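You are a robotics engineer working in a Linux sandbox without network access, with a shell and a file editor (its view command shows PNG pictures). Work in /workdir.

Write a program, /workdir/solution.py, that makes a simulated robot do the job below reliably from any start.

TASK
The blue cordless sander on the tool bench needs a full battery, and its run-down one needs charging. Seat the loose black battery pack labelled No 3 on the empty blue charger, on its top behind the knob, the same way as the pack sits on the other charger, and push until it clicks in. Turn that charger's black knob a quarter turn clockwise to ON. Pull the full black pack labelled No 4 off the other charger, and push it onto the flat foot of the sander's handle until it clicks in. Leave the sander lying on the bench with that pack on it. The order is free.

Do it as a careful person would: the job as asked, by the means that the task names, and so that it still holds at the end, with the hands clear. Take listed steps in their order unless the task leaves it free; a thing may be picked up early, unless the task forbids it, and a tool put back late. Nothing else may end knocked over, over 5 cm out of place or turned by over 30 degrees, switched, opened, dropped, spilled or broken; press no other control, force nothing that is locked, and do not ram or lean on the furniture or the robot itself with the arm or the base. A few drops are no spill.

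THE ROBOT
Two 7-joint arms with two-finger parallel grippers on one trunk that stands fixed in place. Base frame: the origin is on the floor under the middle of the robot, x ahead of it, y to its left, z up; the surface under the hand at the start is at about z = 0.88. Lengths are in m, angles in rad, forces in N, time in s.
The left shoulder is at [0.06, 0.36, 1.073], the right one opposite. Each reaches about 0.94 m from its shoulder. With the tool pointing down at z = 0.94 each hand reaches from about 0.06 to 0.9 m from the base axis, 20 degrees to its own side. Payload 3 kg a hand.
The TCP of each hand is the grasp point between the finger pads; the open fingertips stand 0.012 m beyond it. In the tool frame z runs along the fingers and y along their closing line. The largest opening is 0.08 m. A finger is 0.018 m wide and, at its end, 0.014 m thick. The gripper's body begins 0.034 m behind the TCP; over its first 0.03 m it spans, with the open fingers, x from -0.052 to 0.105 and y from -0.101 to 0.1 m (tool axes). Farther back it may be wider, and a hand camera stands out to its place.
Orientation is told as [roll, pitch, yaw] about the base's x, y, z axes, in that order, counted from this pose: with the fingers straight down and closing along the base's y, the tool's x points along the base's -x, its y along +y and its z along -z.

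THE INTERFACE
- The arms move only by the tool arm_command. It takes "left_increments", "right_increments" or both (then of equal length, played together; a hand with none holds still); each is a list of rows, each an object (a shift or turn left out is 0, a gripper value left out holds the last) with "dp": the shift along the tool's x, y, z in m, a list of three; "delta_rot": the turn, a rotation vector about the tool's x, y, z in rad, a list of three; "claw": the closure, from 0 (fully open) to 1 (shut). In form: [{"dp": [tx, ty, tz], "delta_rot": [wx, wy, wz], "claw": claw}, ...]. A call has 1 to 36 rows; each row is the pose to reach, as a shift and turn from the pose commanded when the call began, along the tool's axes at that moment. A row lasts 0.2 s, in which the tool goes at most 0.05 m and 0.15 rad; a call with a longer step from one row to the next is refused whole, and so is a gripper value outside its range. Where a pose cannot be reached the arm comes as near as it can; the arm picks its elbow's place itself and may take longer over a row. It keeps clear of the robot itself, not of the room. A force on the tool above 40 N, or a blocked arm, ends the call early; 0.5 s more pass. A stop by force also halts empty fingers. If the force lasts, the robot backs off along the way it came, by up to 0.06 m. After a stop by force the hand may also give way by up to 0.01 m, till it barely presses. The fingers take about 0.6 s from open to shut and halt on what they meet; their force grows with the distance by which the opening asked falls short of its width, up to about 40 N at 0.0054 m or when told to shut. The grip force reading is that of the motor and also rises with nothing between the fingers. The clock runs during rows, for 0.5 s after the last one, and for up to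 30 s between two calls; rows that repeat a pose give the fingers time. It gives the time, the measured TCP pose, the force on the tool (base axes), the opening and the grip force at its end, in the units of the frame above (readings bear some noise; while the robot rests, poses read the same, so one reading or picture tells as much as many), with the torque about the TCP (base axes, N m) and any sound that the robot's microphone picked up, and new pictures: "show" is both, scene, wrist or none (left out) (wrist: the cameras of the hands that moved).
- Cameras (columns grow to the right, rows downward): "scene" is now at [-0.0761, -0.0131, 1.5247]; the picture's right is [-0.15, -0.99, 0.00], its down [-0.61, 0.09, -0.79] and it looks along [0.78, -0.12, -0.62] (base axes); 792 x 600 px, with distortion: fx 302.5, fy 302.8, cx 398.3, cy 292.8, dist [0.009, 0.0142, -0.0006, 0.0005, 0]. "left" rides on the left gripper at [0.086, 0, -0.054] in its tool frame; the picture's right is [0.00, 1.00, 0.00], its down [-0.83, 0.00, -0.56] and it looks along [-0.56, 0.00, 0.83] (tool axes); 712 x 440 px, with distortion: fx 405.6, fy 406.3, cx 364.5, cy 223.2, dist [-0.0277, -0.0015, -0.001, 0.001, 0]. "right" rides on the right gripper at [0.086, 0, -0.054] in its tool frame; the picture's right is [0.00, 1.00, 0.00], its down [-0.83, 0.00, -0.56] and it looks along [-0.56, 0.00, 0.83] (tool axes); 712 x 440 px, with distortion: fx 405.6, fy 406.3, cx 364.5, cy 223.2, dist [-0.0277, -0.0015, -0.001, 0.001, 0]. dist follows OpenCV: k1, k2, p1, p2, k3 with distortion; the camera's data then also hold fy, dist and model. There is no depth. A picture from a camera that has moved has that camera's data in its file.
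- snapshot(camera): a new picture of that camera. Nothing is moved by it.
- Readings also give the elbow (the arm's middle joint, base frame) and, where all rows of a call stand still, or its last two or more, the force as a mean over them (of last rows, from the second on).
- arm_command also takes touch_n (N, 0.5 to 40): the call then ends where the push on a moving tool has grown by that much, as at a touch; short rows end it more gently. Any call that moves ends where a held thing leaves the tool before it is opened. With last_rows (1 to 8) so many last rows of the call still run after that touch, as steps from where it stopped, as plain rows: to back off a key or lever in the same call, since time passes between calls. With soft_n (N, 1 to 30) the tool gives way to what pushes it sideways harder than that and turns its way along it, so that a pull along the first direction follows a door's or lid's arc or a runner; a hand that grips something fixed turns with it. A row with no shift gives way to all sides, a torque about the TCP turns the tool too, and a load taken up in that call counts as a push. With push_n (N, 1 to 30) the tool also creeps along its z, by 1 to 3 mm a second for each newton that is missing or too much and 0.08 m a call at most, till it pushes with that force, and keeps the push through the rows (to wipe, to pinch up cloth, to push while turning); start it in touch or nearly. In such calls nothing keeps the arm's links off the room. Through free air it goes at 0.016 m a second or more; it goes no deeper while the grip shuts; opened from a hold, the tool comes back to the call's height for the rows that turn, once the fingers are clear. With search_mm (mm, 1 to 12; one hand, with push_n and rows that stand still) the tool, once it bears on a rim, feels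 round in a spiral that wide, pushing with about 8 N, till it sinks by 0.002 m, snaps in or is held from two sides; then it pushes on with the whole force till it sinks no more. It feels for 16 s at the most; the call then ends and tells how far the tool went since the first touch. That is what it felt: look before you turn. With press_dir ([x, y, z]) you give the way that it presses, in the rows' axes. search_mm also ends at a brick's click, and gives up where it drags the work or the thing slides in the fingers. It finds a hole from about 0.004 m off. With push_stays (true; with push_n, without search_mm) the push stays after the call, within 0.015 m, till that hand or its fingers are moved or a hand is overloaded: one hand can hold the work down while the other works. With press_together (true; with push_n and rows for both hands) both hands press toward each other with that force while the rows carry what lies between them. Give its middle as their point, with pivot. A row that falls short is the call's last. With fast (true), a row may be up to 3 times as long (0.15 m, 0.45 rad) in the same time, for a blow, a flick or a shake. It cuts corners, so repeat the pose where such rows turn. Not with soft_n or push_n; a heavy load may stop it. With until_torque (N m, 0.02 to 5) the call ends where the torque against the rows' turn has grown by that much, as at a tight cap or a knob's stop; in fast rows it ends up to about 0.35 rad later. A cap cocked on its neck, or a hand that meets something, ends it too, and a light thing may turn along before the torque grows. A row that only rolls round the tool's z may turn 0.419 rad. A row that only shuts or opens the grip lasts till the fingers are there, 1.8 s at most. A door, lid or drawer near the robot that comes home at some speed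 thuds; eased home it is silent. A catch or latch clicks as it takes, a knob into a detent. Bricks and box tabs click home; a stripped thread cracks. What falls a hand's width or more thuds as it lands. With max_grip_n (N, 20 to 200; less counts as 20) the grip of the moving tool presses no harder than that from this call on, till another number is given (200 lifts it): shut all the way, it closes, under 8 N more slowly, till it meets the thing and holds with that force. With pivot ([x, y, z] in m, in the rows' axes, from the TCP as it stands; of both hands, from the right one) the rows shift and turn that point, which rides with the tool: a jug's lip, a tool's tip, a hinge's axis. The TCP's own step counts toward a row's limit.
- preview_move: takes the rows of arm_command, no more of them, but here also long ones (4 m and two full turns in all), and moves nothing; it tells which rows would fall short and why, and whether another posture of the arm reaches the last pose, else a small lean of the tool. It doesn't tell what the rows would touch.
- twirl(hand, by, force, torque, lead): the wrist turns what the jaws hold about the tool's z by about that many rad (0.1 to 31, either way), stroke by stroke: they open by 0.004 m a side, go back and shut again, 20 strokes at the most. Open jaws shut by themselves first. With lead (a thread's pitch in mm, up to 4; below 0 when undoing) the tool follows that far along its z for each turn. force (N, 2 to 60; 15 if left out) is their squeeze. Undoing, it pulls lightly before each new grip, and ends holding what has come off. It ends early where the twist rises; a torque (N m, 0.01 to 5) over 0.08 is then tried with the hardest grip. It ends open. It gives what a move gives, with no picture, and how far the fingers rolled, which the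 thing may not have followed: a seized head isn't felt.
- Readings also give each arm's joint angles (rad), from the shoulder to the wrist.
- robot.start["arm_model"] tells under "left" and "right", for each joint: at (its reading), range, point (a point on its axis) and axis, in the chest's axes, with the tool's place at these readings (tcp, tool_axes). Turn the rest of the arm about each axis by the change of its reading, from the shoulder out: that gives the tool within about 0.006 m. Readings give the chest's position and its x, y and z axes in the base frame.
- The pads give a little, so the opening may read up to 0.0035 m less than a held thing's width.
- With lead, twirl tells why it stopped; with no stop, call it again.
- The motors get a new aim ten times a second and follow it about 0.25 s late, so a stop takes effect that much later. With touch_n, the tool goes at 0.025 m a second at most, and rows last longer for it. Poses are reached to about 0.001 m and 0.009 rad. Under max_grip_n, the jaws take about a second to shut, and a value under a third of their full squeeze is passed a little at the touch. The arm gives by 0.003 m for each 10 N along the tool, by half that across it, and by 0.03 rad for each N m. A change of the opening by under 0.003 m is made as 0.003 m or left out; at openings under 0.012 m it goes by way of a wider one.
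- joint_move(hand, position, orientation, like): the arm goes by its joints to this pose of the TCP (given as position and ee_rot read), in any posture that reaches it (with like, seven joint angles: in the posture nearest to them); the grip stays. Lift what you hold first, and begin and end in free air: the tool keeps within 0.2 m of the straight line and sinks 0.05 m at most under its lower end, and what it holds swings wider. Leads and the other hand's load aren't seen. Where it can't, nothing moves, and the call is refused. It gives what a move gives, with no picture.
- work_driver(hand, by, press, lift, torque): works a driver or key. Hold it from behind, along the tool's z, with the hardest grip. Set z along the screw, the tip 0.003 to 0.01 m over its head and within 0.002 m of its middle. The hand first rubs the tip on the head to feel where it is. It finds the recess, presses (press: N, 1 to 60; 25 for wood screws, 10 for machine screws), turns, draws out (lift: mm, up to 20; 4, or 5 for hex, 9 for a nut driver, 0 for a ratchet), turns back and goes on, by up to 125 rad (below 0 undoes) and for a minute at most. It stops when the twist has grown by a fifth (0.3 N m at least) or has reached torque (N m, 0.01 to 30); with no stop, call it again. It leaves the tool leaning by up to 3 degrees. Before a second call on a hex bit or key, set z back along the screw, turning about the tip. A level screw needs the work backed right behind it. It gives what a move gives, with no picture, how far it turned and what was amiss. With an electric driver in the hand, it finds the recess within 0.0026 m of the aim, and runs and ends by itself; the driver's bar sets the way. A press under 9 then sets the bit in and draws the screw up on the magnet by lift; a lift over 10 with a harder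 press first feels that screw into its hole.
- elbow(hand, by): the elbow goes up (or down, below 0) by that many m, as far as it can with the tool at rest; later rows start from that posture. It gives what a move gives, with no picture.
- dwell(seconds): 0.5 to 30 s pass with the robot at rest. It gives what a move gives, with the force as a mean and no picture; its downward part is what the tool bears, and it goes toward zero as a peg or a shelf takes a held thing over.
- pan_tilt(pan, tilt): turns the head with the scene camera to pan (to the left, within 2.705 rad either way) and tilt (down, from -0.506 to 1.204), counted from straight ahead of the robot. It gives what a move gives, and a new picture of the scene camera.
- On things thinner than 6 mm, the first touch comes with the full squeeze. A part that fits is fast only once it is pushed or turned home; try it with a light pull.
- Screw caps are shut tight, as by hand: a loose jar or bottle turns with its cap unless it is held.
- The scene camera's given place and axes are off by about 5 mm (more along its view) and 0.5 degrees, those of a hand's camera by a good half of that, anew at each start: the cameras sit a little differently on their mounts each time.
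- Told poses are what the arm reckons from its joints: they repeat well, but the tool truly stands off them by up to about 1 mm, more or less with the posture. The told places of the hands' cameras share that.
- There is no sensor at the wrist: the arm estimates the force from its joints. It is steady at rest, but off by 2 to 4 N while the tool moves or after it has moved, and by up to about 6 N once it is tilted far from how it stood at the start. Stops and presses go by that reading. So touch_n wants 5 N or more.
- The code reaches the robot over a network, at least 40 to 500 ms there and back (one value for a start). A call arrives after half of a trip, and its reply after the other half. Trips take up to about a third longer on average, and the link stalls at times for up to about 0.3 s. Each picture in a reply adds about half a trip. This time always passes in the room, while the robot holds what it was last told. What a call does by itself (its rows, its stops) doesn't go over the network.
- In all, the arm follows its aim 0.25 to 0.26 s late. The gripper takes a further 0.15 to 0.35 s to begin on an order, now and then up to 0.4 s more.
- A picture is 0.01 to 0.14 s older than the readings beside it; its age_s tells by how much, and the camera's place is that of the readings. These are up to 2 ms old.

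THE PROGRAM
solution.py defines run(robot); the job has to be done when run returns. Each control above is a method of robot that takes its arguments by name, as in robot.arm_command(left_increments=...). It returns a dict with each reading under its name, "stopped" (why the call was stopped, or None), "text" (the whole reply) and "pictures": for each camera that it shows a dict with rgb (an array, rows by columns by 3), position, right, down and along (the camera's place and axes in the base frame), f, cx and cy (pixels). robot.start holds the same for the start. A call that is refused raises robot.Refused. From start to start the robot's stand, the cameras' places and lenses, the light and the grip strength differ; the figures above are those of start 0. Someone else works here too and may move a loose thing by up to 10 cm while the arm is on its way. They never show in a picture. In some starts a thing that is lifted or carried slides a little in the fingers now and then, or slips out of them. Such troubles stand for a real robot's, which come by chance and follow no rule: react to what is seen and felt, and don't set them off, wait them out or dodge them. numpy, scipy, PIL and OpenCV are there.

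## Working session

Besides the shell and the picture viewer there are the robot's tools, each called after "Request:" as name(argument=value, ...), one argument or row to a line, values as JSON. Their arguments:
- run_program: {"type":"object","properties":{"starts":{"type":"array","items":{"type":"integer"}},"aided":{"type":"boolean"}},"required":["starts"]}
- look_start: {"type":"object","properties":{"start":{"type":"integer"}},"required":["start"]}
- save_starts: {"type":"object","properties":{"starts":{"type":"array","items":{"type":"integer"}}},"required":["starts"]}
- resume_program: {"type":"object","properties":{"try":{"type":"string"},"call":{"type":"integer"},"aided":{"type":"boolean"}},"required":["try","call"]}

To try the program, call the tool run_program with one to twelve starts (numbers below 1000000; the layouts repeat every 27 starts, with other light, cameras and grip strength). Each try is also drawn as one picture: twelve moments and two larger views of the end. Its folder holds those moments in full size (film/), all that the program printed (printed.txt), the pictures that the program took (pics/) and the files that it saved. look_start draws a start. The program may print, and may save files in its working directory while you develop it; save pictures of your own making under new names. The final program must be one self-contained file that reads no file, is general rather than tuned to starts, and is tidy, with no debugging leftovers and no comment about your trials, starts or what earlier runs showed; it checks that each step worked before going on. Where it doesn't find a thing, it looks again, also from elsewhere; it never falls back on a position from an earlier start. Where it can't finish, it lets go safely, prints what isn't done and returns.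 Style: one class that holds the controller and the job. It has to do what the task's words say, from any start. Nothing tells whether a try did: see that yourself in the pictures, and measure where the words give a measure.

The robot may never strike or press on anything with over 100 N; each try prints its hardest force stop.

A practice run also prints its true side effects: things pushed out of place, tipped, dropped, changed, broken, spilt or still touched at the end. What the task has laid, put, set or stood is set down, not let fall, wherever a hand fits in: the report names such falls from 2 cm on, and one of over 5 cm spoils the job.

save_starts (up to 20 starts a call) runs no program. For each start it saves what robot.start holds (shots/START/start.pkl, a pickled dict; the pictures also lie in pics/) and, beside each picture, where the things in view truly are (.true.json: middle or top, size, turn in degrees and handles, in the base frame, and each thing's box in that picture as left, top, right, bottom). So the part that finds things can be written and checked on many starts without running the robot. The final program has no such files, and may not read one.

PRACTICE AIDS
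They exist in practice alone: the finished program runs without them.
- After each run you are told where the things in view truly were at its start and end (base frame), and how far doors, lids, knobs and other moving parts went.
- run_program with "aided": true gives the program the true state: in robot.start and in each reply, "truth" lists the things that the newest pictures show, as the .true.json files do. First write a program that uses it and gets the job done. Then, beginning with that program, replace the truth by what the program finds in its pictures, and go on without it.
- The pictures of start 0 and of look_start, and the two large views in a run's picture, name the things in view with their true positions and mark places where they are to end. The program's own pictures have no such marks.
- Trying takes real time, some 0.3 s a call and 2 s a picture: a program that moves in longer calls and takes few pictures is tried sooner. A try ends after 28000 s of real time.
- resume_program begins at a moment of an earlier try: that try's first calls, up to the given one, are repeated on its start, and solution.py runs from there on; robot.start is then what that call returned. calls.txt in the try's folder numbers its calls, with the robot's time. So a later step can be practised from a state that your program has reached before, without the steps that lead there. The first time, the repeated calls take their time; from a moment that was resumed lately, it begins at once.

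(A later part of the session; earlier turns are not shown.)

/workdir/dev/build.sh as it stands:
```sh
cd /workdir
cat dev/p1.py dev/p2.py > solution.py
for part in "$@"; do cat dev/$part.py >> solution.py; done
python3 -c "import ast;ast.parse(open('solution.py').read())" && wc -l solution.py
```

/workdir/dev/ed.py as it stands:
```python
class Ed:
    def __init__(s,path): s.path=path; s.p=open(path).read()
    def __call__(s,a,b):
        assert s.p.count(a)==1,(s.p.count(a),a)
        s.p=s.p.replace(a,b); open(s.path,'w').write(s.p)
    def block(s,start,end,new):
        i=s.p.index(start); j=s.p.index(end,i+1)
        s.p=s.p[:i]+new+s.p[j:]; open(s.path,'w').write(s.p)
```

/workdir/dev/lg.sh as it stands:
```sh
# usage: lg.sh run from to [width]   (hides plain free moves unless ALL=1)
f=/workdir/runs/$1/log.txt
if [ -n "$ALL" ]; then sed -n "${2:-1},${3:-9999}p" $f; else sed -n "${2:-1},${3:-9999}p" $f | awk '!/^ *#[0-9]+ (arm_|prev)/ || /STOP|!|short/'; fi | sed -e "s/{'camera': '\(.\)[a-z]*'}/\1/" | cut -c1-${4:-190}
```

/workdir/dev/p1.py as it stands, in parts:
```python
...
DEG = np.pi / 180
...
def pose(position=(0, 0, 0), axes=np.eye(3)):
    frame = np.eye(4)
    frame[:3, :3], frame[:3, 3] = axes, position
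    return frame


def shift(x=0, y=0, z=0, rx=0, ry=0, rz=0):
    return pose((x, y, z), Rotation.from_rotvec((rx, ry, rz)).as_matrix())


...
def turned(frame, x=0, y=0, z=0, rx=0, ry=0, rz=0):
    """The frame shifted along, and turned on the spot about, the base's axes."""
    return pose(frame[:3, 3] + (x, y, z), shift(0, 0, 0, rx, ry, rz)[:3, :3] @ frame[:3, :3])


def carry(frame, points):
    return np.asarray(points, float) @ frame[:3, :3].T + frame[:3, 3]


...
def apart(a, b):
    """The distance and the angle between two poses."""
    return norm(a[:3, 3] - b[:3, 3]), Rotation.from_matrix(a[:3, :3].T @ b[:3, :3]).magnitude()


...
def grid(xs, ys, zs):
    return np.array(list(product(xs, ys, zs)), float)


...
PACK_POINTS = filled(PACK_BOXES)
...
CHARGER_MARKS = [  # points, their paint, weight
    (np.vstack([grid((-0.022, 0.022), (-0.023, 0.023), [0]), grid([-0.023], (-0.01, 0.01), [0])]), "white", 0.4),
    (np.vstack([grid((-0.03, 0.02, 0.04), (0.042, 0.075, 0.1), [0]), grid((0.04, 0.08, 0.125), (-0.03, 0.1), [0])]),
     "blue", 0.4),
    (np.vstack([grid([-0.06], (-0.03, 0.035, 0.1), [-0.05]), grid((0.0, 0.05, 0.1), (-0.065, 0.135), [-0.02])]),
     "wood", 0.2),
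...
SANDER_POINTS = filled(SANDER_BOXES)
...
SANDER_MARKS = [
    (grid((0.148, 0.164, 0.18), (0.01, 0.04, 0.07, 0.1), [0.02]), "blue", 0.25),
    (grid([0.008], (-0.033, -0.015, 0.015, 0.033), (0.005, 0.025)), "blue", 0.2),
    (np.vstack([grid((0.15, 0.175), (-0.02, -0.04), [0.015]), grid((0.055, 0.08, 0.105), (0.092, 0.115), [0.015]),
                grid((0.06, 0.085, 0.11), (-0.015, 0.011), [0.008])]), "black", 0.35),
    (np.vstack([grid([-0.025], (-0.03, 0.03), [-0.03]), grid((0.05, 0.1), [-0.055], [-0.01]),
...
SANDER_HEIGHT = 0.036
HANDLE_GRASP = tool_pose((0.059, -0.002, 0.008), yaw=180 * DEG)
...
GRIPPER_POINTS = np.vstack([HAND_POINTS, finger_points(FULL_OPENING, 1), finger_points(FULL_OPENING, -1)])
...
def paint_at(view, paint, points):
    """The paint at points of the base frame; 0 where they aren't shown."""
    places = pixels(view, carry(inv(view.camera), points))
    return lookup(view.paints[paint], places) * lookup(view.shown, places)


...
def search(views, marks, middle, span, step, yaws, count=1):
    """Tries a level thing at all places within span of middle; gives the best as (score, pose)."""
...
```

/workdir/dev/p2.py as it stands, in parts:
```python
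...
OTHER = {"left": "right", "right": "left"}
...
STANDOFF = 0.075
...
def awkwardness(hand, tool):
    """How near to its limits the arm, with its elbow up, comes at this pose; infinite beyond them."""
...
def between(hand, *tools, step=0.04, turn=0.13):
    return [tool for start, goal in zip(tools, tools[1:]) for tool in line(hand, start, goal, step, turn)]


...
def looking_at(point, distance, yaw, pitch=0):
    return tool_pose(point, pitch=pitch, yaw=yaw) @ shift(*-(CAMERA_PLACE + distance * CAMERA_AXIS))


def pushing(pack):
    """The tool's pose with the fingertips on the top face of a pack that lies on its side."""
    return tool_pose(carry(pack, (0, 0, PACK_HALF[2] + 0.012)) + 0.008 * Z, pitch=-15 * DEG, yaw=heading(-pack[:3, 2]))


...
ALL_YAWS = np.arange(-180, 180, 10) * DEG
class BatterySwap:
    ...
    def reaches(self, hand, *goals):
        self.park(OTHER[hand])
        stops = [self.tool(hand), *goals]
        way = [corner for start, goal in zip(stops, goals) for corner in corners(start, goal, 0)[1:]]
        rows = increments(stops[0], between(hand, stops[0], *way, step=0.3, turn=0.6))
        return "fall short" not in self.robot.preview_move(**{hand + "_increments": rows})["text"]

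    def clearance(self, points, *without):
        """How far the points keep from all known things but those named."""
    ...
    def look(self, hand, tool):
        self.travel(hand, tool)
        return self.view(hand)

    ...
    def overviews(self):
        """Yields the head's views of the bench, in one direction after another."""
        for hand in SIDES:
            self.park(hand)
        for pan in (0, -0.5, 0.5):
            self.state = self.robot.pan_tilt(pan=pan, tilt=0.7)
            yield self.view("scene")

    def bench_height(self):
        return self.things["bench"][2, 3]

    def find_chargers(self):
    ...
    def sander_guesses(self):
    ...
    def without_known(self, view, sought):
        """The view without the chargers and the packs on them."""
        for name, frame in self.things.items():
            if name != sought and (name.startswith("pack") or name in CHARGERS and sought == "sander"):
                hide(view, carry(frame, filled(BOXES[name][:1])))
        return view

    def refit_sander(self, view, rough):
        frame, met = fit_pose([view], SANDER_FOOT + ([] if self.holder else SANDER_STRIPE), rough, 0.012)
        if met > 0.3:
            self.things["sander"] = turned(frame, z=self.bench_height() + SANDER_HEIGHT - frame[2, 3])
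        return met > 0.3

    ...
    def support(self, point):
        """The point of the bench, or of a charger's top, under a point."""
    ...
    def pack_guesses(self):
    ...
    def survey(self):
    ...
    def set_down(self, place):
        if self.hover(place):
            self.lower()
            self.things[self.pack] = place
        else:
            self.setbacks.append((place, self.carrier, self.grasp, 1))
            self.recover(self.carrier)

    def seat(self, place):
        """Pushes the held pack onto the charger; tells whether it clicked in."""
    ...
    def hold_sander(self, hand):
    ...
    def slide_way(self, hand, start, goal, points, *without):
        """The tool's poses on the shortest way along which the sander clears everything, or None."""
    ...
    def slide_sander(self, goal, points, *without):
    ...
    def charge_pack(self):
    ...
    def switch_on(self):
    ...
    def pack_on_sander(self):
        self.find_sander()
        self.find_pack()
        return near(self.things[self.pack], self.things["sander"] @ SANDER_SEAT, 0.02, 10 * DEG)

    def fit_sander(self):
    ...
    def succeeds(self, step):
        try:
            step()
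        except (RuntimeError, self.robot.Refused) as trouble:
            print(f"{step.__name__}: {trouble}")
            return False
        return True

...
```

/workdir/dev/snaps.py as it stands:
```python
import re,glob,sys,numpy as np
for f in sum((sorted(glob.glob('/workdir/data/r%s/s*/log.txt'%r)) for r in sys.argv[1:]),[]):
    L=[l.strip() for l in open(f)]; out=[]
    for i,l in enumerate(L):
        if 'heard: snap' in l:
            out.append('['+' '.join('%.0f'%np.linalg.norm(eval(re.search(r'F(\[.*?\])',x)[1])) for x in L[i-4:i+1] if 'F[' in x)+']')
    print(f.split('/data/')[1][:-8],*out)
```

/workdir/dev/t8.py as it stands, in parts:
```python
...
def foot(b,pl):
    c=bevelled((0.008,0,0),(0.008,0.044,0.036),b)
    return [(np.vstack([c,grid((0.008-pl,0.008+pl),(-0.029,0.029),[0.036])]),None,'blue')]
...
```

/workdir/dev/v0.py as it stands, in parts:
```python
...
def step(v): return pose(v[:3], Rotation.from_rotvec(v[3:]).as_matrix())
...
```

```bash
cd /workdir; python3 - <<'E'
import sys; sys.path.insert(0,'dev')
from ed import Ed
e=Ed('dev/p1.py')
e('''    return np.median([paint_at(view, "warm", carry(frame, CHARGER_MARKS[0][0])) for view in views for frame in chargers])
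''','''    plates = np.vstack([carry(frame, CHARGER_MARKS[0][0]) for frame in chargers])
    return np.median([paint_at(view, "warm", plates) for view in views])
''')
e=Ed('dev/p2.py')
e('''                views.append(self.look(hand, looking_at(carry(rough, (x, side * y, 0)), distance, side * yaw * DEG, pitch * DEG)))
''','''                point = carry(rough, (x, side * y, 0))
                views.append(self.look(hand, looking_at(point, distance, side * yaw * DEG, pitch * DEG)))
''')
e('''        for view in self.overviews():
            middle = (0.55, 0, self.bench_height() + SANDER_HEIGHT)
            for score, frame in search([self.without_known(view, "sander")], SANDER_MARKS, middle, (0.3, 0.7), 0.01, ALL_YAWS):
                if score > 0.6:
                    yield frame
''','''        middle = (0.55, 0, self.bench_height() + SANDER_HEIGHT)
        for view in self.overviews():
            view = self.without_known(view, "sander")
            (score, frame), = search([view], SANDER_MARKS, middle, (0.3, 0.7), 0.01, ALL_YAWS)
            if score > 0.6:
                yield frame
''')
e('''    def sander_guesses(self):
''','''    def sander_guesses(self):
        """Yields where the sander was last seen, then where the head's views suggest that it lies."""
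''')
e('''        for view in self.overviews():
            middles = [self.support(point) for point in grid(np.arange(0.3, 0.86, 0.07), np.arange(-0.7, 0.7, 0.07), [0])]
''','''        middles = [self.support(point) for point in grid(np.arange(0.3, 0.86, 0.07), np.arange(-0.7, 0.7, 0.07), [0])]
        for view in self.overviews():
''')
e('''    def pack_guesses(self):
''','''    def pack_guesses(self):
        """Yields where the pack was last known to be, then where the head's views suggest that it lies."""
''')
e('''                gap = min(self.clearance(carry(tool @ shift(z=-back), GRIPPER_POINTS), self.pack) for back in (0, STANDOFF))
''','''                gap = min(self.clearance(carry(stage, GRIPPER_POINTS), self.pack)
                          for stage in (tool, tool @ shift(z=-STANDOFF)))
''')
e.block('''    def slide_way(self''','''    def slide_sander''','''    def slide_way(self, hand, start, goal, points, *without):
        """The tool's poses on the shortest way along which these points of the sander clear everything, or None."""
        def gap(sander):
            return self.clearance(carry(sander, points), "bench", "sander", *without)

        tools = between(hand, start @ HANDLE_GRASP, goal @ HANDLE_GRASP, step=0.01, turn=0.04)
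        least = min(0.01, gap(start) - 0.002, gap(goal) - 0.002)
        for bulge in sorted(grid(*[np.arange(-0.09, 0.1, 0.03)] * 2, [0]), key=norm):
            way = [turned(tool, *bulge * np.sin(np.pi * k / len(tools))) for k, tool in enumerate(tools, 1)]
            if all(gap(tool @ inv(HANDLE_GRASP)) > least for tool in way):
                return way
        return None

''')
e('''    def slide_sander(self, goal, points, *without):
''','''    def slide_sander(self, goal, points, *without):
        """Slides the held sander over the bench to a pose."""
''')
e('''            gaps = [self.clearance(carry(goal @ shift(x=x), SANDER_POINTS), "bench", "sander", self.pack) for x in (0, 0.03)]
            gaps += [self.clearance(carry(pack, PACK_POINTS), "bench", self.pack),
                     self.clearance(carry(pushing(pack), GRIPPER_POINTS), "sander", self.pack)]
            cost = awkwardness(hand, goal @ HANDLE_GRASP) + awkwardness(OTHER[hand], pushing(pack))
            if min(gaps) > 0.012:
                places.append((cost + 10 * apart(goal, sander)[0] + max(0, 2 - 100 * min(gaps)), pack))
''','''            points = np.vstack([carry(goal, SANDER_POINTS), carry(goal @ shift(x=0.03), SANDER_POINTS),
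                                carry(pack, PACK_POINTS)])
            gap = min(self.clearance(points, "bench", "sander", self.pack),
                      self.clearance(carry(pushing(pack), GRIPPER_POINTS), "sander", self.pack))
            room = self.clearance(carry(pack, PACK_POINTS), "bench", self.pack)
            cost = awkwardness(hand, goal @ HANDLE_GRASP) + awkwardness(OTHER[hand], pushing(pack))
            if min(gap, room) > 0.012:
                places.append((cost + 10 * apart(goal, sander)[0] + max(0, 2 - 100 * min(gap, room)), pack))
''')
e('''            points = np.vstack([carry(goal, SANDER_POINTS), carry(goal @ shift(x=0.03), SANDER_POINTS),
                                carry(pack, PACK_POINTS)])
            gap = min(self.clearance(points, "bench", "sander", self.pack),
                      self.clearance(carry(pushing(pack), GRIPPER_POINTS), "sander", self.pack))
            room = self.clearance(carry(pack, PACK_POINTS), "bench", self.pack)
            cost = awkwardness(hand, goal @ HANDLE_GRASP) + awkwardness(OTHER[hand], pushing(pack))
            if min(gap, room) > 0.012:
                places.append((cost + 10 * apart(goal, sander)[0] + max(0, 2 - 100 * min(gap, room)), pack))
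''','''            swept = np.vstack([carry(goal @ shift(x=back), SANDER_POINTS) for back in (0, 0.03)])
            gap = min(self.clearance(swept, "bench", "sander", self.pack),
                      self.clearance(carry(pack, PACK_POINTS), "bench", self.pack),
                      self.clearance(carry(pushing(pack), GRIPPER_POINTS), "sander", self.pack))
            cost = awkwardness(hand, goal @ HANDLE_GRASP) + awkwardness(OTHER[hand], pushing(pack))
            if gap > 0.012:
                places.append((cost + 10 * apart(goal, sander)[0] + max(0, 2 - 100 * gap), pack))
''')
e('''    def find_chargers(self):
''','''    def find_chargers(self):
        """Finds both chargers roughly; the full one is that with something black on its seat."""
''')
e('''    def refit_sander(self, view, rough):
''','''    def refit_sander(self, view, rough):
        """Measures the sander by its edges, starting from a rough pose; tells whether they were met."""
''')
e('''    def survey(self):
''','''    def survey(self):
        """Measures the chargers, the bench and the sander, and on the way the hands' cameras."""
''')
e('''    def hold_sander(self, hand):
''','''    def hold_sander(self, hand):
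        """Takes hold of the sander's handle, finding the sander again as often as needed."""
''')
e('''    def charge_pack(self):
''','''    def charge_pack(self):
        """Seats the loose pack on the empty charger."""
''')
e('''    def switch_on(self):
''','''    def switch_on(self):
        """Turns that charger's knob until its line is seen to point to ON."""
''')
e('''    def fit_sander(self):
''','''    def fit_sander(self):
        """Puts the full pack on the sander, until it is seen there after the sander has been slid back."""
''')
e('''    def pack_on_sander(self):
''','''    def pack_on_sander(self):
        """Finds the sander and the pack anew; tells whether the pack sits on the foot."""
''')
e('''    def reaches(self, hand, *goals):
''','''    def reaches(self, hand, *goals):
        """Tells whether the arm can go from goal to goal, with the other arm aside."""
''')
e('''    def view(self, camera):
''','''    def view(self, camera):
        """A new view from a camera, without the fingers."""
''')
e('''    def set_down(self, place):
''','''    def set_down(self, place):
        """Sets the held pack down at a place, or else frees the hand of it."""
''')
e('''    def succeeds(self, step):
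        try:
            step()
        except (RuntimeError, self.robot.Refused) as trouble:''','''    def succeeds(self, step):
        """Runs a step; tells whether it ended without trouble."""
        try:
            step()
        except (RuntimeError, ValueError, self.robot.Refused) as trouble:''')
E
sh dev/build.sh; awk 'length>120 {print FILENAME":"FNR": "length": "$0}' solution.py; sh dev/build.sh trace; cp solution.py dev/sol_r25.py
```

```text
1302 solution.py
1383 solution.py
```

Request:
run_program(
  starts=[24,25,26,27,28,29,30,31,32,33,34,35],
  aided=true,
)

```text
start 24: the program ran to its end; ended at 411 s after 191 calls; force stops 0; side effects: none; picture: runs/025_start24/film.png
truly, at the start (base frame, m): right battery charger middle [0.75, 0.02, 1.055], turned -90.0 degrees; right battery charger switch middle [0.54, -0.015, 0.945], turned to 0.0 degrees (shut 0.0, open 90.0); left battery charger middle [0.75, 0.28, 1.055], turned -90.0 degrees; cordless sander middle [0.528, -0.34, 0.916], turned -90.0 degrees
truly, at the end (base frame, m): right battery charger middle [0.75, 0.02, 1.055], turned -90.0 degrees; right battery charger switch middle [0.54, -0.015, 0.945], turned to 90.0 degrees (shut 0.0, open 90.0); left battery charger middle [0.75, 0.28, 1.055], turned -90.0 degrees; cordless sander middle [0.528, -0.34, 0.916], turned -90.0 degrees; battery pack middle [0.386, -0.39, 0.916], turned -90.0 degrees; cordless sander trigger middle [0.522, -0.361, 0.916], slid to -0.0 (shut 0.0, open 0.006)
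truly, parts that move: right battery charger switch turns from 0 (shut) to 90 (open) degrees: 0 at the start, 0 to 90 on the way, 90 at the end; cordless sander trigger slides from 0 (shut) to 6 (open) mm: -0 at the start, -0 to -0 on the way, -0 at the end; left battery charger switch turns from 0 (shut) to 90 (open) degrees: 90 at the start, 90 to 90 on the way, 90 at the end; drivers drawer slides from 0 (shut) to 337 (open) mm: 0 at the start, 0 to 0 on the way, 0 at the end; spanners drawer slides from 0 (shut) to 337 (open) mm: 0 at the start, 0 to 0 on the way, 0 at the end
The job is done.

start 25: the program ran to its end; ended at 364 s after 197 calls; force stops 0; side effects: none; picture: runs/025_start25/film.png
truly, at the start (base frame, m): right battery charger middle [0.75, 0.02, 1.055], turned -90.0 degrees; right battery charger switch middle [0.54, -0.015, 0.945], turned to 0.0 degrees (shut 0.0, open 90.0); left battery charger middle [0.75, 0.28, 1.055], turned -90.0 degrees; cordless sander middle [0.528, -0.34, 0.916], turned -90.0 degrees
truly, at the end (base frame, m): right battery charger middle [0.75, 0.02, 1.055], turned -90.0 degrees; right battery charger switch middle [0.54, -0.015, 0.945], turned to 90.0 degrees (shut 0.0, open 90.0); left battery charger middle [0.75, 0.28, 1.055], turned -90.0 degrees; cordless sander middle [0.528, -0.34, 0.916], turned -89.0 degrees; battery pack middle [0.385, -0.391, 0.916], turned -89.0 degrees; cordless sander trigger middle [0.522, -0.361, 0.916], slid to -0.0 (shut 0.0, open 0.006)
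truly, parts that move: right battery charger switch turns from 0 (shut) to 90 (open) degrees: 0 at the start, 0 to 90 on the way, 90 at the end; cordless sander trigger slides from 0 (shut) to 6 (open) mm: -0 at the start, -0 to -0 on the way, -0 at the end; left battery charger switch turns from 0 (shut) to 90 (open) degrees: 90 at the start, 90 to 90 on the way, 90 at the end; drivers drawer slides from 0 (shut) to 337 (open) mm: 0 at the start, 0 to 0 on the way, 0 at the end; spanners drawer slides from 0 (shut) to 337 (open) mm: 0 at the start, 0 to 0 on the way, 0 at the end
The job is done.

start 26: the program ran to its end; ended at 371 s after 191 calls; force stops 0; side effects: none; picture: runs/025_start26/film.png
truly, at the start (base frame, m): right battery charger middle [0.75, 0.02, 1.055], turned -90.0 degrees; right battery charger switch middle [0.54, -0.015, 0.945], turned to 0.0 degrees (shut 0.0, open 90.0); left battery charger middle [0.75, 0.28, 1.055], turned -90.0 degrees; cordless sander middle [0.528, -0.34, 0.916], turned -90.0 degrees
truly, at the end (base frame, m): right battery charger middle [0.75, 0.02, 1.055], turned -90.0 degrees; right battery charger switch middle [0.54, -0.015, 0.945], turned to 90.0 degrees (shut 0.0, open 90.0); left battery charger middle [0.75, 0.28, 1.055], turned -90.0 degrees; cordless sander middle [0.527, -0.337, 0.916], turned -89.0 degrees; battery pack middle [0.385, -0.389, 0.916], turned -89.0 degrees; cordless sander trigger middle [0.521, -0.358, 0.916], slid to -0.0 (shut 0.0, open 0.006)
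truly, parts that move: right battery charger switch turns from 0 (shut) to 90 (open) degrees: 0 at the start, 0 to 90 on the way, 90 at the end; cordless sander trigger slides from 0 (shut) to 6 (open) mm: -0 at the start, -0 to -0 on the way, -0 at the end; left battery charger switch turns from 0 (shut) to 90 (open) degrees: 90 at the start, 90 to 90 on the way, 90 at the end; drivers drawer slides from 0 (shut) to 337 (open) mm: 0 at the start, 0 to 0 on the way, 0 at the end; spanners drawer slides from 0 (shut) to 337 (open) mm: 0 at the start, 0 to 0 on the way, 0 at the end
The job is done.

start 27: the program ran to its end; ended at 381 s after 201 calls; force stops 0; side effects: none; picture: runs/025_start27/film.png
truly, at the start (base frame, m): right battery charger middle [0.75, -0.03, 1.055], turned -90.0 degrees; right battery charger switch middle [0.54, -0.065, 0.945], turned to 0.0 degrees (shut 0.0, open 90.0); left battery charger middle [0.75, 0.23, 1.055], turned -90.0 degrees; cordless sander middle [0.528, -0.39, 0.916], turned -90.0 degrees
truly, at the end (base frame, m): right battery charger middle [0.75, -0.03, 1.055], turned -90.0 degrees; right battery charger switch middle [0.54, -0.065, 0.945], turned to 90.0 degrees (shut 0.0, open 90.0); left battery charger middle [0.75, 0.23, 1.055], turned -90.0 degrees; cordless sander middle [0.567, -0.325, 0.916], turned -89.0 degrees; battery pack middle [0.426, -0.379, 0.916], turned -89.0 degrees; cordless sander trigger middle [0.562, -0.346, 0.916], slid to -0.0 (shut 0.0, open 0.006)
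truly, parts that move: right battery charger switch turns from 0 (shut) to 90 (open) degrees: 0 at the start, 0 to 90 on the way, 90 at the end; cordless sander trigger slides from 0 (shut) to 6 (open) mm: -0 at the start, -0 to -0 on the way, -0 at the end; left battery charger switch turns from 0 (shut) to 90 (open) degrees: 90 at the start, 90 to 90 on the way, 90 at the end; drivers drawer slides from 0 (shut) to 337 (open) mm: 0 at the start, 0 to 0 on the way, 0 at the end; spanners drawer slides from 0 (shut) to 337 (open) mm: 0 at the start, 0 to 0 on the way, 0 at the end; first screw cabinet drawer slides from 0 (shut) to 120 (open) mm: -0 at the start, -0 to -0 on the way, -0 at the end
The job is done.

start 28: the program ran to its end; ended at 495 s after 233 calls; force stops 0; side effects: none; picture: runs/025_start28/film.png
truly, at the start (base frame, m): right battery charger middle [0.75, 0.07, 1.055], turned -90.0 degrees; right battery charger switch middle [0.54, 0.035, 0.945], turned to 0.0 degrees (shut 0.0, open 90.0); left battery charger middle [0.75, 0.33, 1.055], turned -90.0 degrees; cordless sander middle [0.528, -0.29, 0.916], turned -90.0 degrees; left battery charger switch middle [0.54, 0.295, 0.945], turned to 90.0 degrees (shut 0.0, open 90.0)
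truly, at the end (base frame, m): right battery charger middle [0.75, 0.07, 1.055], turned -90.0 degrees; right battery charger switch middle [0.54, 0.035, 0.945], turned to 90.0 degrees (shut 0.0, open 90.0); left battery charger middle [0.75, 0.33, 1.055], turned -90.0 degrees; cordless sander middle [0.528, -0.294, 0.916], turned -92.0 degrees; battery pack middle [0.383, -0.339, 0.916], turned -92.0 degrees; left battery charger switch middle [0.54, 0.295, 0.945], turned to 90.0 degrees (shut 0.0, open 90.0); cordless sander trigger middle [0.521, -0.315, 0.916], slid to -0.0 (shut 0.0, open 0.006)
truly, parts that move: right battery charger switch turns from 0 (shut) to 90 (open) degrees: 0 at the start, 0 to 90 on the way, 90 at the end; left battery charger switch turns from 0 (shut) to 90 (open) degrees: 90 at the start, 90 to 90 on the way, 90 at the end; cordless sander trigger slides from 0 (shut) to 6 (open) mm: -0 at the start, -0 to -0 on the way, -0 at the end; drivers drawer slides from 0 (shut) to 337 (open) mm: 0 at the start, 0 to 0 on the way, 0 at the end; spanners drawer slides from 0 (shut) to 337 (open) mm: 0 at the start, 0 to 0 on the way, 0 at the end
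The job is done.

start 29: the program ran to its end; ended at 353 s after 185 calls; force stops 0; side effects: none; picture: runs/025_start29/film.png
truly, at the start (base frame, m): right battery charger middle [0.75, 0.02, 1.055], turned -90.0 degrees; right battery charger switch middle [0.54, -0.015, 0.945], turned to 0.0 degrees (shut 0.0, open 90.0); left battery charger middle [0.75, 0.28, 1.055], turned -90.0 degrees; cordless sander middle [0.528, -0.34, 0.916], turned -90.0 degrees
truly, at the end (base frame, m): right battery charger middle [0.75, 0.02, 1.055], turned -90.0 degrees; right battery charger switch middle [0.54, -0.015, 0.945], turned to 90.0 degrees (shut 0.0, open 90.0); left battery charger middle [0.75, 0.28, 1.055], turned -90.0 degrees; cordless sander middle [0.529, -0.34, 0.916], turned -91.0 degrees; battery pack middle [0.386, -0.388, 0.916], turned -91.0 degrees; cordless sander trigger middle [0.523, -0.361, 0.916], slid to -0.0 (shut 0.0, open 0.006)
truly, parts that move: right battery charger switch turns from 0 (shut) to 90 (open) degrees: 0 at the start, 0 to 90 on the way, 90 at the end; cordless sander trigger slides from 0 (shut) to 6 (open) mm: -0 at the start, -0 to -0 on the way, -0 at the end; left battery charger switch turns from 0 (shut) to 90 (open) degrees: 90 at the start, 90 to 90 on the way, 90 at the end; drivers drawer slides from 0 (shut) to 337 (open) mm: 0 at the start, 0 to 0 on the way, 0 at the end; spanners drawer slides from 0 (shut) to 337 (open) mm: 0 at the start, 0 to 0 on the way, 0 at the end
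The job is done.

start 30: the program ran to its end; ended at 488 s after 237 calls; force stops 0; side effects: none; picture: runs/025_start30/film.png
truly, at the start (base frame, m): right battery charger middle [0.75, -0.03, 1.055], turned -90.0 degrees; right battery charger switch middle [0.54, -0.065, 0.945], turned to 0.0 degrees (shut 0.0, open 90.0); left battery charger middle [0.75, 0.23, 1.055], turned -90.0 degrees; cordless sander middle [0.528, -0.39, 0.916], turned -90.0 degrees; left battery charger switch middle [0.54, 0.195, 0.945], turned to 90.0 degrees (shut 0.0, open 90.0); battery pack middle [0.63, 0.23, 0.96], turned -90.0 degrees
truly, at the end (base frame, m): right battery charger middle [0.75, -0.03, 1.055], turned -90.0 degrees; right battery charger switch middle [0.54, -0.065, 0.945], turned to 90.0 degrees (shut 0.0, open 90.0); left battery charger middle [0.75, 0.23, 1.055], turned -90.0 degrees; cordless sander middle [0.474, -0.398, 0.916], turned -91.0 degrees; battery pack middle [0.33, -0.446, 0.916], turned -91.0 degrees; cordless sander trigger middle [0.467, -0.419, 0.916], slid to -0.0 (shut 0.0, open 0.006)
truly, parts that move: right battery charger switch turns from 0 (shut) to 90 (open) degrees: 0 at the start, 0 to 90 on the way, 90 at the end; left battery charger switch turns from 0 (shut) to 90 (open) degrees: 90 at the start, 90 to 90 on the way, 90 at the end; cordless sander trigger slides from 0 (shut) to 6 (open) mm: -0 at the start, -0 to -0 on the way, -0 at the end; drivers drawer slides from 0 (shut) to 337 (open) mm: 0 at the start, 0 to 0 on the way, 0 at the end; spanners drawer slides from 0 (shut) to 337 (open) mm: 0 at the start, 0 to 0 on the way, 0 at the end
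The job is done.

start 31: the program ran to its end; ended at 364 s after 186 calls; force stops 0; side effects: none; picture: runs/025_start31/film.png
truly, at the start (base frame, m): right battery charger middle [0.75, 0.07, 1.055], turned -90.0 degrees; right battery charger switch middle [0.54, 0.035, 0.945], turned to 0.0 degrees (shut 0.0, open 90.0); left battery charger middle [0.75, 0.33, 1.055], turned -90.0 degrees; cordless sander middle [0.528, -0.29, 0.916], turned -90.0 degrees
truly, at the end (base frame, m): right battery charger middle [0.75, 0.07, 1.055], turned -90.0 degrees; right battery charger switch middle [0.54, 0.035, 0.945], turned to 90.0 degrees (shut 0.0, open 90.0); left battery charger middle [0.75, 0.33, 1.055], turned -90.0 degrees; cordless sander middle [0.53, -0.293, 0.916], turned -92.0 degrees; battery pack middle [0.386, -0.338, 0.916], turned -92.0 degrees; left battery charger switch middle [0.54, 0.295, 0.945], turned to 90.0 degrees (shut 0.0, open 90.0); cordless sander trigger middle [0.523, -0.314, 0.916], slid to -0.0 (shut 0.0, open 0.006); reveal board middle [0.46, -0.73, 0.891], turned -88.0 degrees
truly, parts that move: right battery charger switch turns from 0 (shut) to 90 (open) degrees: 0 at the start, 0 to 90 on the way, 90 at the end; left battery charger switch turns from 0 (shut) to 90 (open) degrees: 90 at the start, 90 to 90 on the way, 90 at the end; cordless sander trigger slides from 0 (shut) to 6 (open) mm: -0 at the start, -0 to -0 on the way, -0 at the end; drivers drawer slides from 0 (shut) to 337 (open) mm: 0 at the start, 0 to 0 on the way, 0 at the end; spanners drawer slides from 0 (shut) to 337 (open) mm: 0 at the start, 0 to 0 on the way, 0 at the end
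The job is done.

start 32: the program ran to its end; ended at 443 s after 214 calls; force stops 0; side effects: none; picture: runs/025_start32/film.png
truly, at the start (base frame, m): right battery charger middle [0.75, 0.02, 1.055], turned -90.0 degrees; right battery charger switch middle [0.54, -0.015, 0.945], turned to 0.0 degrees (shut 0.0, open 90.0); left battery charger middle [0.75, 0.28, 1.055], turned -90.0 degrees; cordless sander middle [0.528, -0.34, 0.916], turned -90.0 degrees
truly, at the end (base frame, m): right battery charger middle [0.75, 0.02, 1.055], turned -90.0 degrees; right battery charger switch middle [0.54, -0.015, 0.945], turned to 90.0 degrees (shut 0.0, open 90.0); left battery charger middle [0.75, 0.28, 1.055], turned -90.0 degrees; cordless sander middle [0.531, -0.345, 0.916], turned -92.0 degrees; battery pack middle [0.386, -0.39, 0.916], turned -92.0 degrees; cordless sander trigger middle [0.524, -0.366, 0.916], slid to -0.0 (shut 0.0, open 0.006)
truly, parts that move: right battery charger switch turns from 0 (shut) to 90 (open) degrees: 0 at the start, 0 to 90 on the way, 90 at the end; cordless sander trigger slides from 0 (shut) to 6 (open) mm: -0 at the start, -0 to -0 on the way, -0 at the end; left battery charger switch turns from 0 (shut) to 90 (open) degrees: 90 at the start, 90 to 90 on the way, 90 at the end; drivers drawer slides from 0 (shut) to 337 (open) mm: 0 at the start, 0 to 0 on the way, 0 at the end; spanners drawer slides from 0 (shut) to 337 (open) mm: 0 at the start, 0 to 0 on the way, 0 at the end
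The job is done.

start 33: the program ran to its end; ended at 375 s after 190 calls; force stops 0; side effects: none; picture: runs/025_start33/film.png
truly, at the start (base frame, m): right battery charger middle [0.75, -0.03, 1.055], turned -90.0 degrees; right battery charger switch middle [0.54, -0.065, 0.945], turned to 0.0 degrees (shut 0.0, open 90.0); left battery charger middle [0.75, 0.23, 1.055], turned -90.0 degrees; cordless sander middle [0.528, -0.39, 0.916], turned -90.0 degrees; left battery charger switch middle [0.54, 0.195, 0.945], turned to 90.0 degrees (shut 0.0, open 90.0)
truly, at the end (base frame, m): right battery charger middle [0.75, -0.03, 1.055], turned -90.0 degrees; right battery charger switch middle [0.54, -0.065, 0.945], turned to 90.0 degrees (shut 0.0, open 90.0); left battery charger middle [0.75, 0.23, 1.055], turned -90.0 degrees; cordless sander middle [0.529, -0.393, 0.916], turned -91.0 degrees; battery pack middle [0.385, -0.441, 0.916], turned -91.0 degrees; cordless sander trigger middle [0.522, -0.414, 0.916], slid to -0.0 (shut 0.0, open 0.006)
truly, parts that move: right battery charger switch turns from 0 (shut) to 90 (open) degrees: 0 at the start, 0 to 90 on the way, 90 at the end; left battery charger switch turns from 0 (shut) to 90 (open) degrees: 90 at the start, 90 to 90 on the way, 90 at the end; cordless sander trigger slides from 0 (shut) to 6 (open) mm: -0 at the start, -0 to -0 on the way, -0 at the end; drivers drawer slides from 0 (shut) to 337 (open) mm: 0 at the start, 0 to 0 on the way, 0 at the end; spanners drawer slides from 0 (shut) to 337 (open) mm: 0 at the start, 0 to 0 on the way, 0 at the end
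The job is done.

start 34: the program ran to its end; ended at 352 s after 187 calls; force stops 0; side effects: none; picture: runs/025_start34/film.png
truly, at the start (base frame, m): right battery charger middle [0.75, 0.07, 1.055], turned -90.0 degrees; right battery charger switch middle [0.54, 0.035, 0.945], turned to 0.0 degrees (shut 0.0, open 90.0); left battery charger middle [0.75, 0.33, 1.055], turned -90.0 degrees; cordless sander middle [0.528, -0.29, 0.916], turned -90.0 degrees
truly, at the end (base frame, m): right battery charger middle [0.75, 0.07, 1.055], turned -90.0 degrees; right battery charger switch middle [0.54, 0.035, 0.945], turned to 90.0 degrees (shut 0.0, open 90.0); left battery charger middle [0.75, 0.33, 1.055], turned -90.0 degrees; cordless sander middle [0.531, -0.293, 0.916], turned -91.0 degrees; battery pack middle [0.387, -0.341, 0.916], turned -91.0 degrees; left battery charger switch middle [0.54, 0.295, 0.945], turned to 90.0 degrees (shut 0.0, open 90.0); cordless sander trigger middle [0.524, -0.314, 0.916], slid to -0.0 (shut 0.0, open 0.006); reveal board middle [0.46, -0.73, 0.891], turned -88.0 degrees
truly, parts that move: right battery charger switch turns from 0 (shut) to 90 (open) degrees: 0 at the start, 0 to 90 on the way, 90 at the end; left battery charger switch turns from 0 (shut) to 90 (open) degrees: 90 at the start, 90 to 90 on the way, 90 at the end; cordless sander trigger slides from 0 (shut) to 6 (open) mm: -0 at the start, -0 to -0 on the way, -0 at the end; drivers drawer slides from 0 (shut) to 337 (open) mm: 0 at the start, 0 to 0 on the way, 0 at the end; spanners drawer slides from 0 (shut) to 337 (open) mm: 0 at the start, 0 to 0 on the way, 0 at the end
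The job is done.

start 35: the program ran to its end; ended at 420 s after 200 calls; force stops 0; side effects: none; picture: runs/025_start35/film.png
truly, at the start (base frame, m): right battery charger middle [0.75, 0.02, 1.055], turned -90.0 degrees; right battery charger switch middle [0.54, -0.015, 0.945], turned to 0.0 degrees (shut 0.0, open 90.0); left battery charger middle [0.75, 0.28, 1.055], turned -90.0 degrees; cordless sander middle [0.528, -0.34, 0.916], turned -90.0 degrees
truly, at the end (base frame, m): right battery charger middle [0.75, 0.02, 1.055], turned -90.0 degrees; right battery charger switch middle [0.54, -0.015, 0.945], turned to 90.0 degrees (shut 0.0, open 90.0); left battery charger middle [0.75, 0.28, 1.055], turned -90.0 degrees; cordless sander middle [0.526, -0.34, 0.916], turned -89.0 degrees; battery pack middle [0.384, -0.393, 0.916], turned -89.0 degrees; cordless sander trigger middle [0.52, -0.361, 0.916], slid to -0.0 (shut 0.0, open 0.006)
truly, parts that move: right battery charger switch turns from 0 (shut) to 90 (open) degrees: 0 at the start, 0 to 90 on the way, 90 at the end; cordless sander trigger slides from 0 (shut) to 6 (open) mm: -0 at the start, -0 to -0 on the way, -0 at the end; left battery charger switch turns from 0 (shut) to 90 (open) degrees: 90 at the start, 90 to 90 on the way, 90 at the end; drivers drawer slides from 0 (shut) to 337 (open) mm: 0 at the start, 0 to 0 on the way, 0 at the end; spanners drawer slides from 0 (shut) to 337 (open) mm: 0 at the start, 0 to 0 on the way, 0 at the end; top tool cabinet drawer slides from 0 (shut) to 375 (open) mm: 0 at the start, 0 to 0 on the way, 0 at the end
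The job is done.
```

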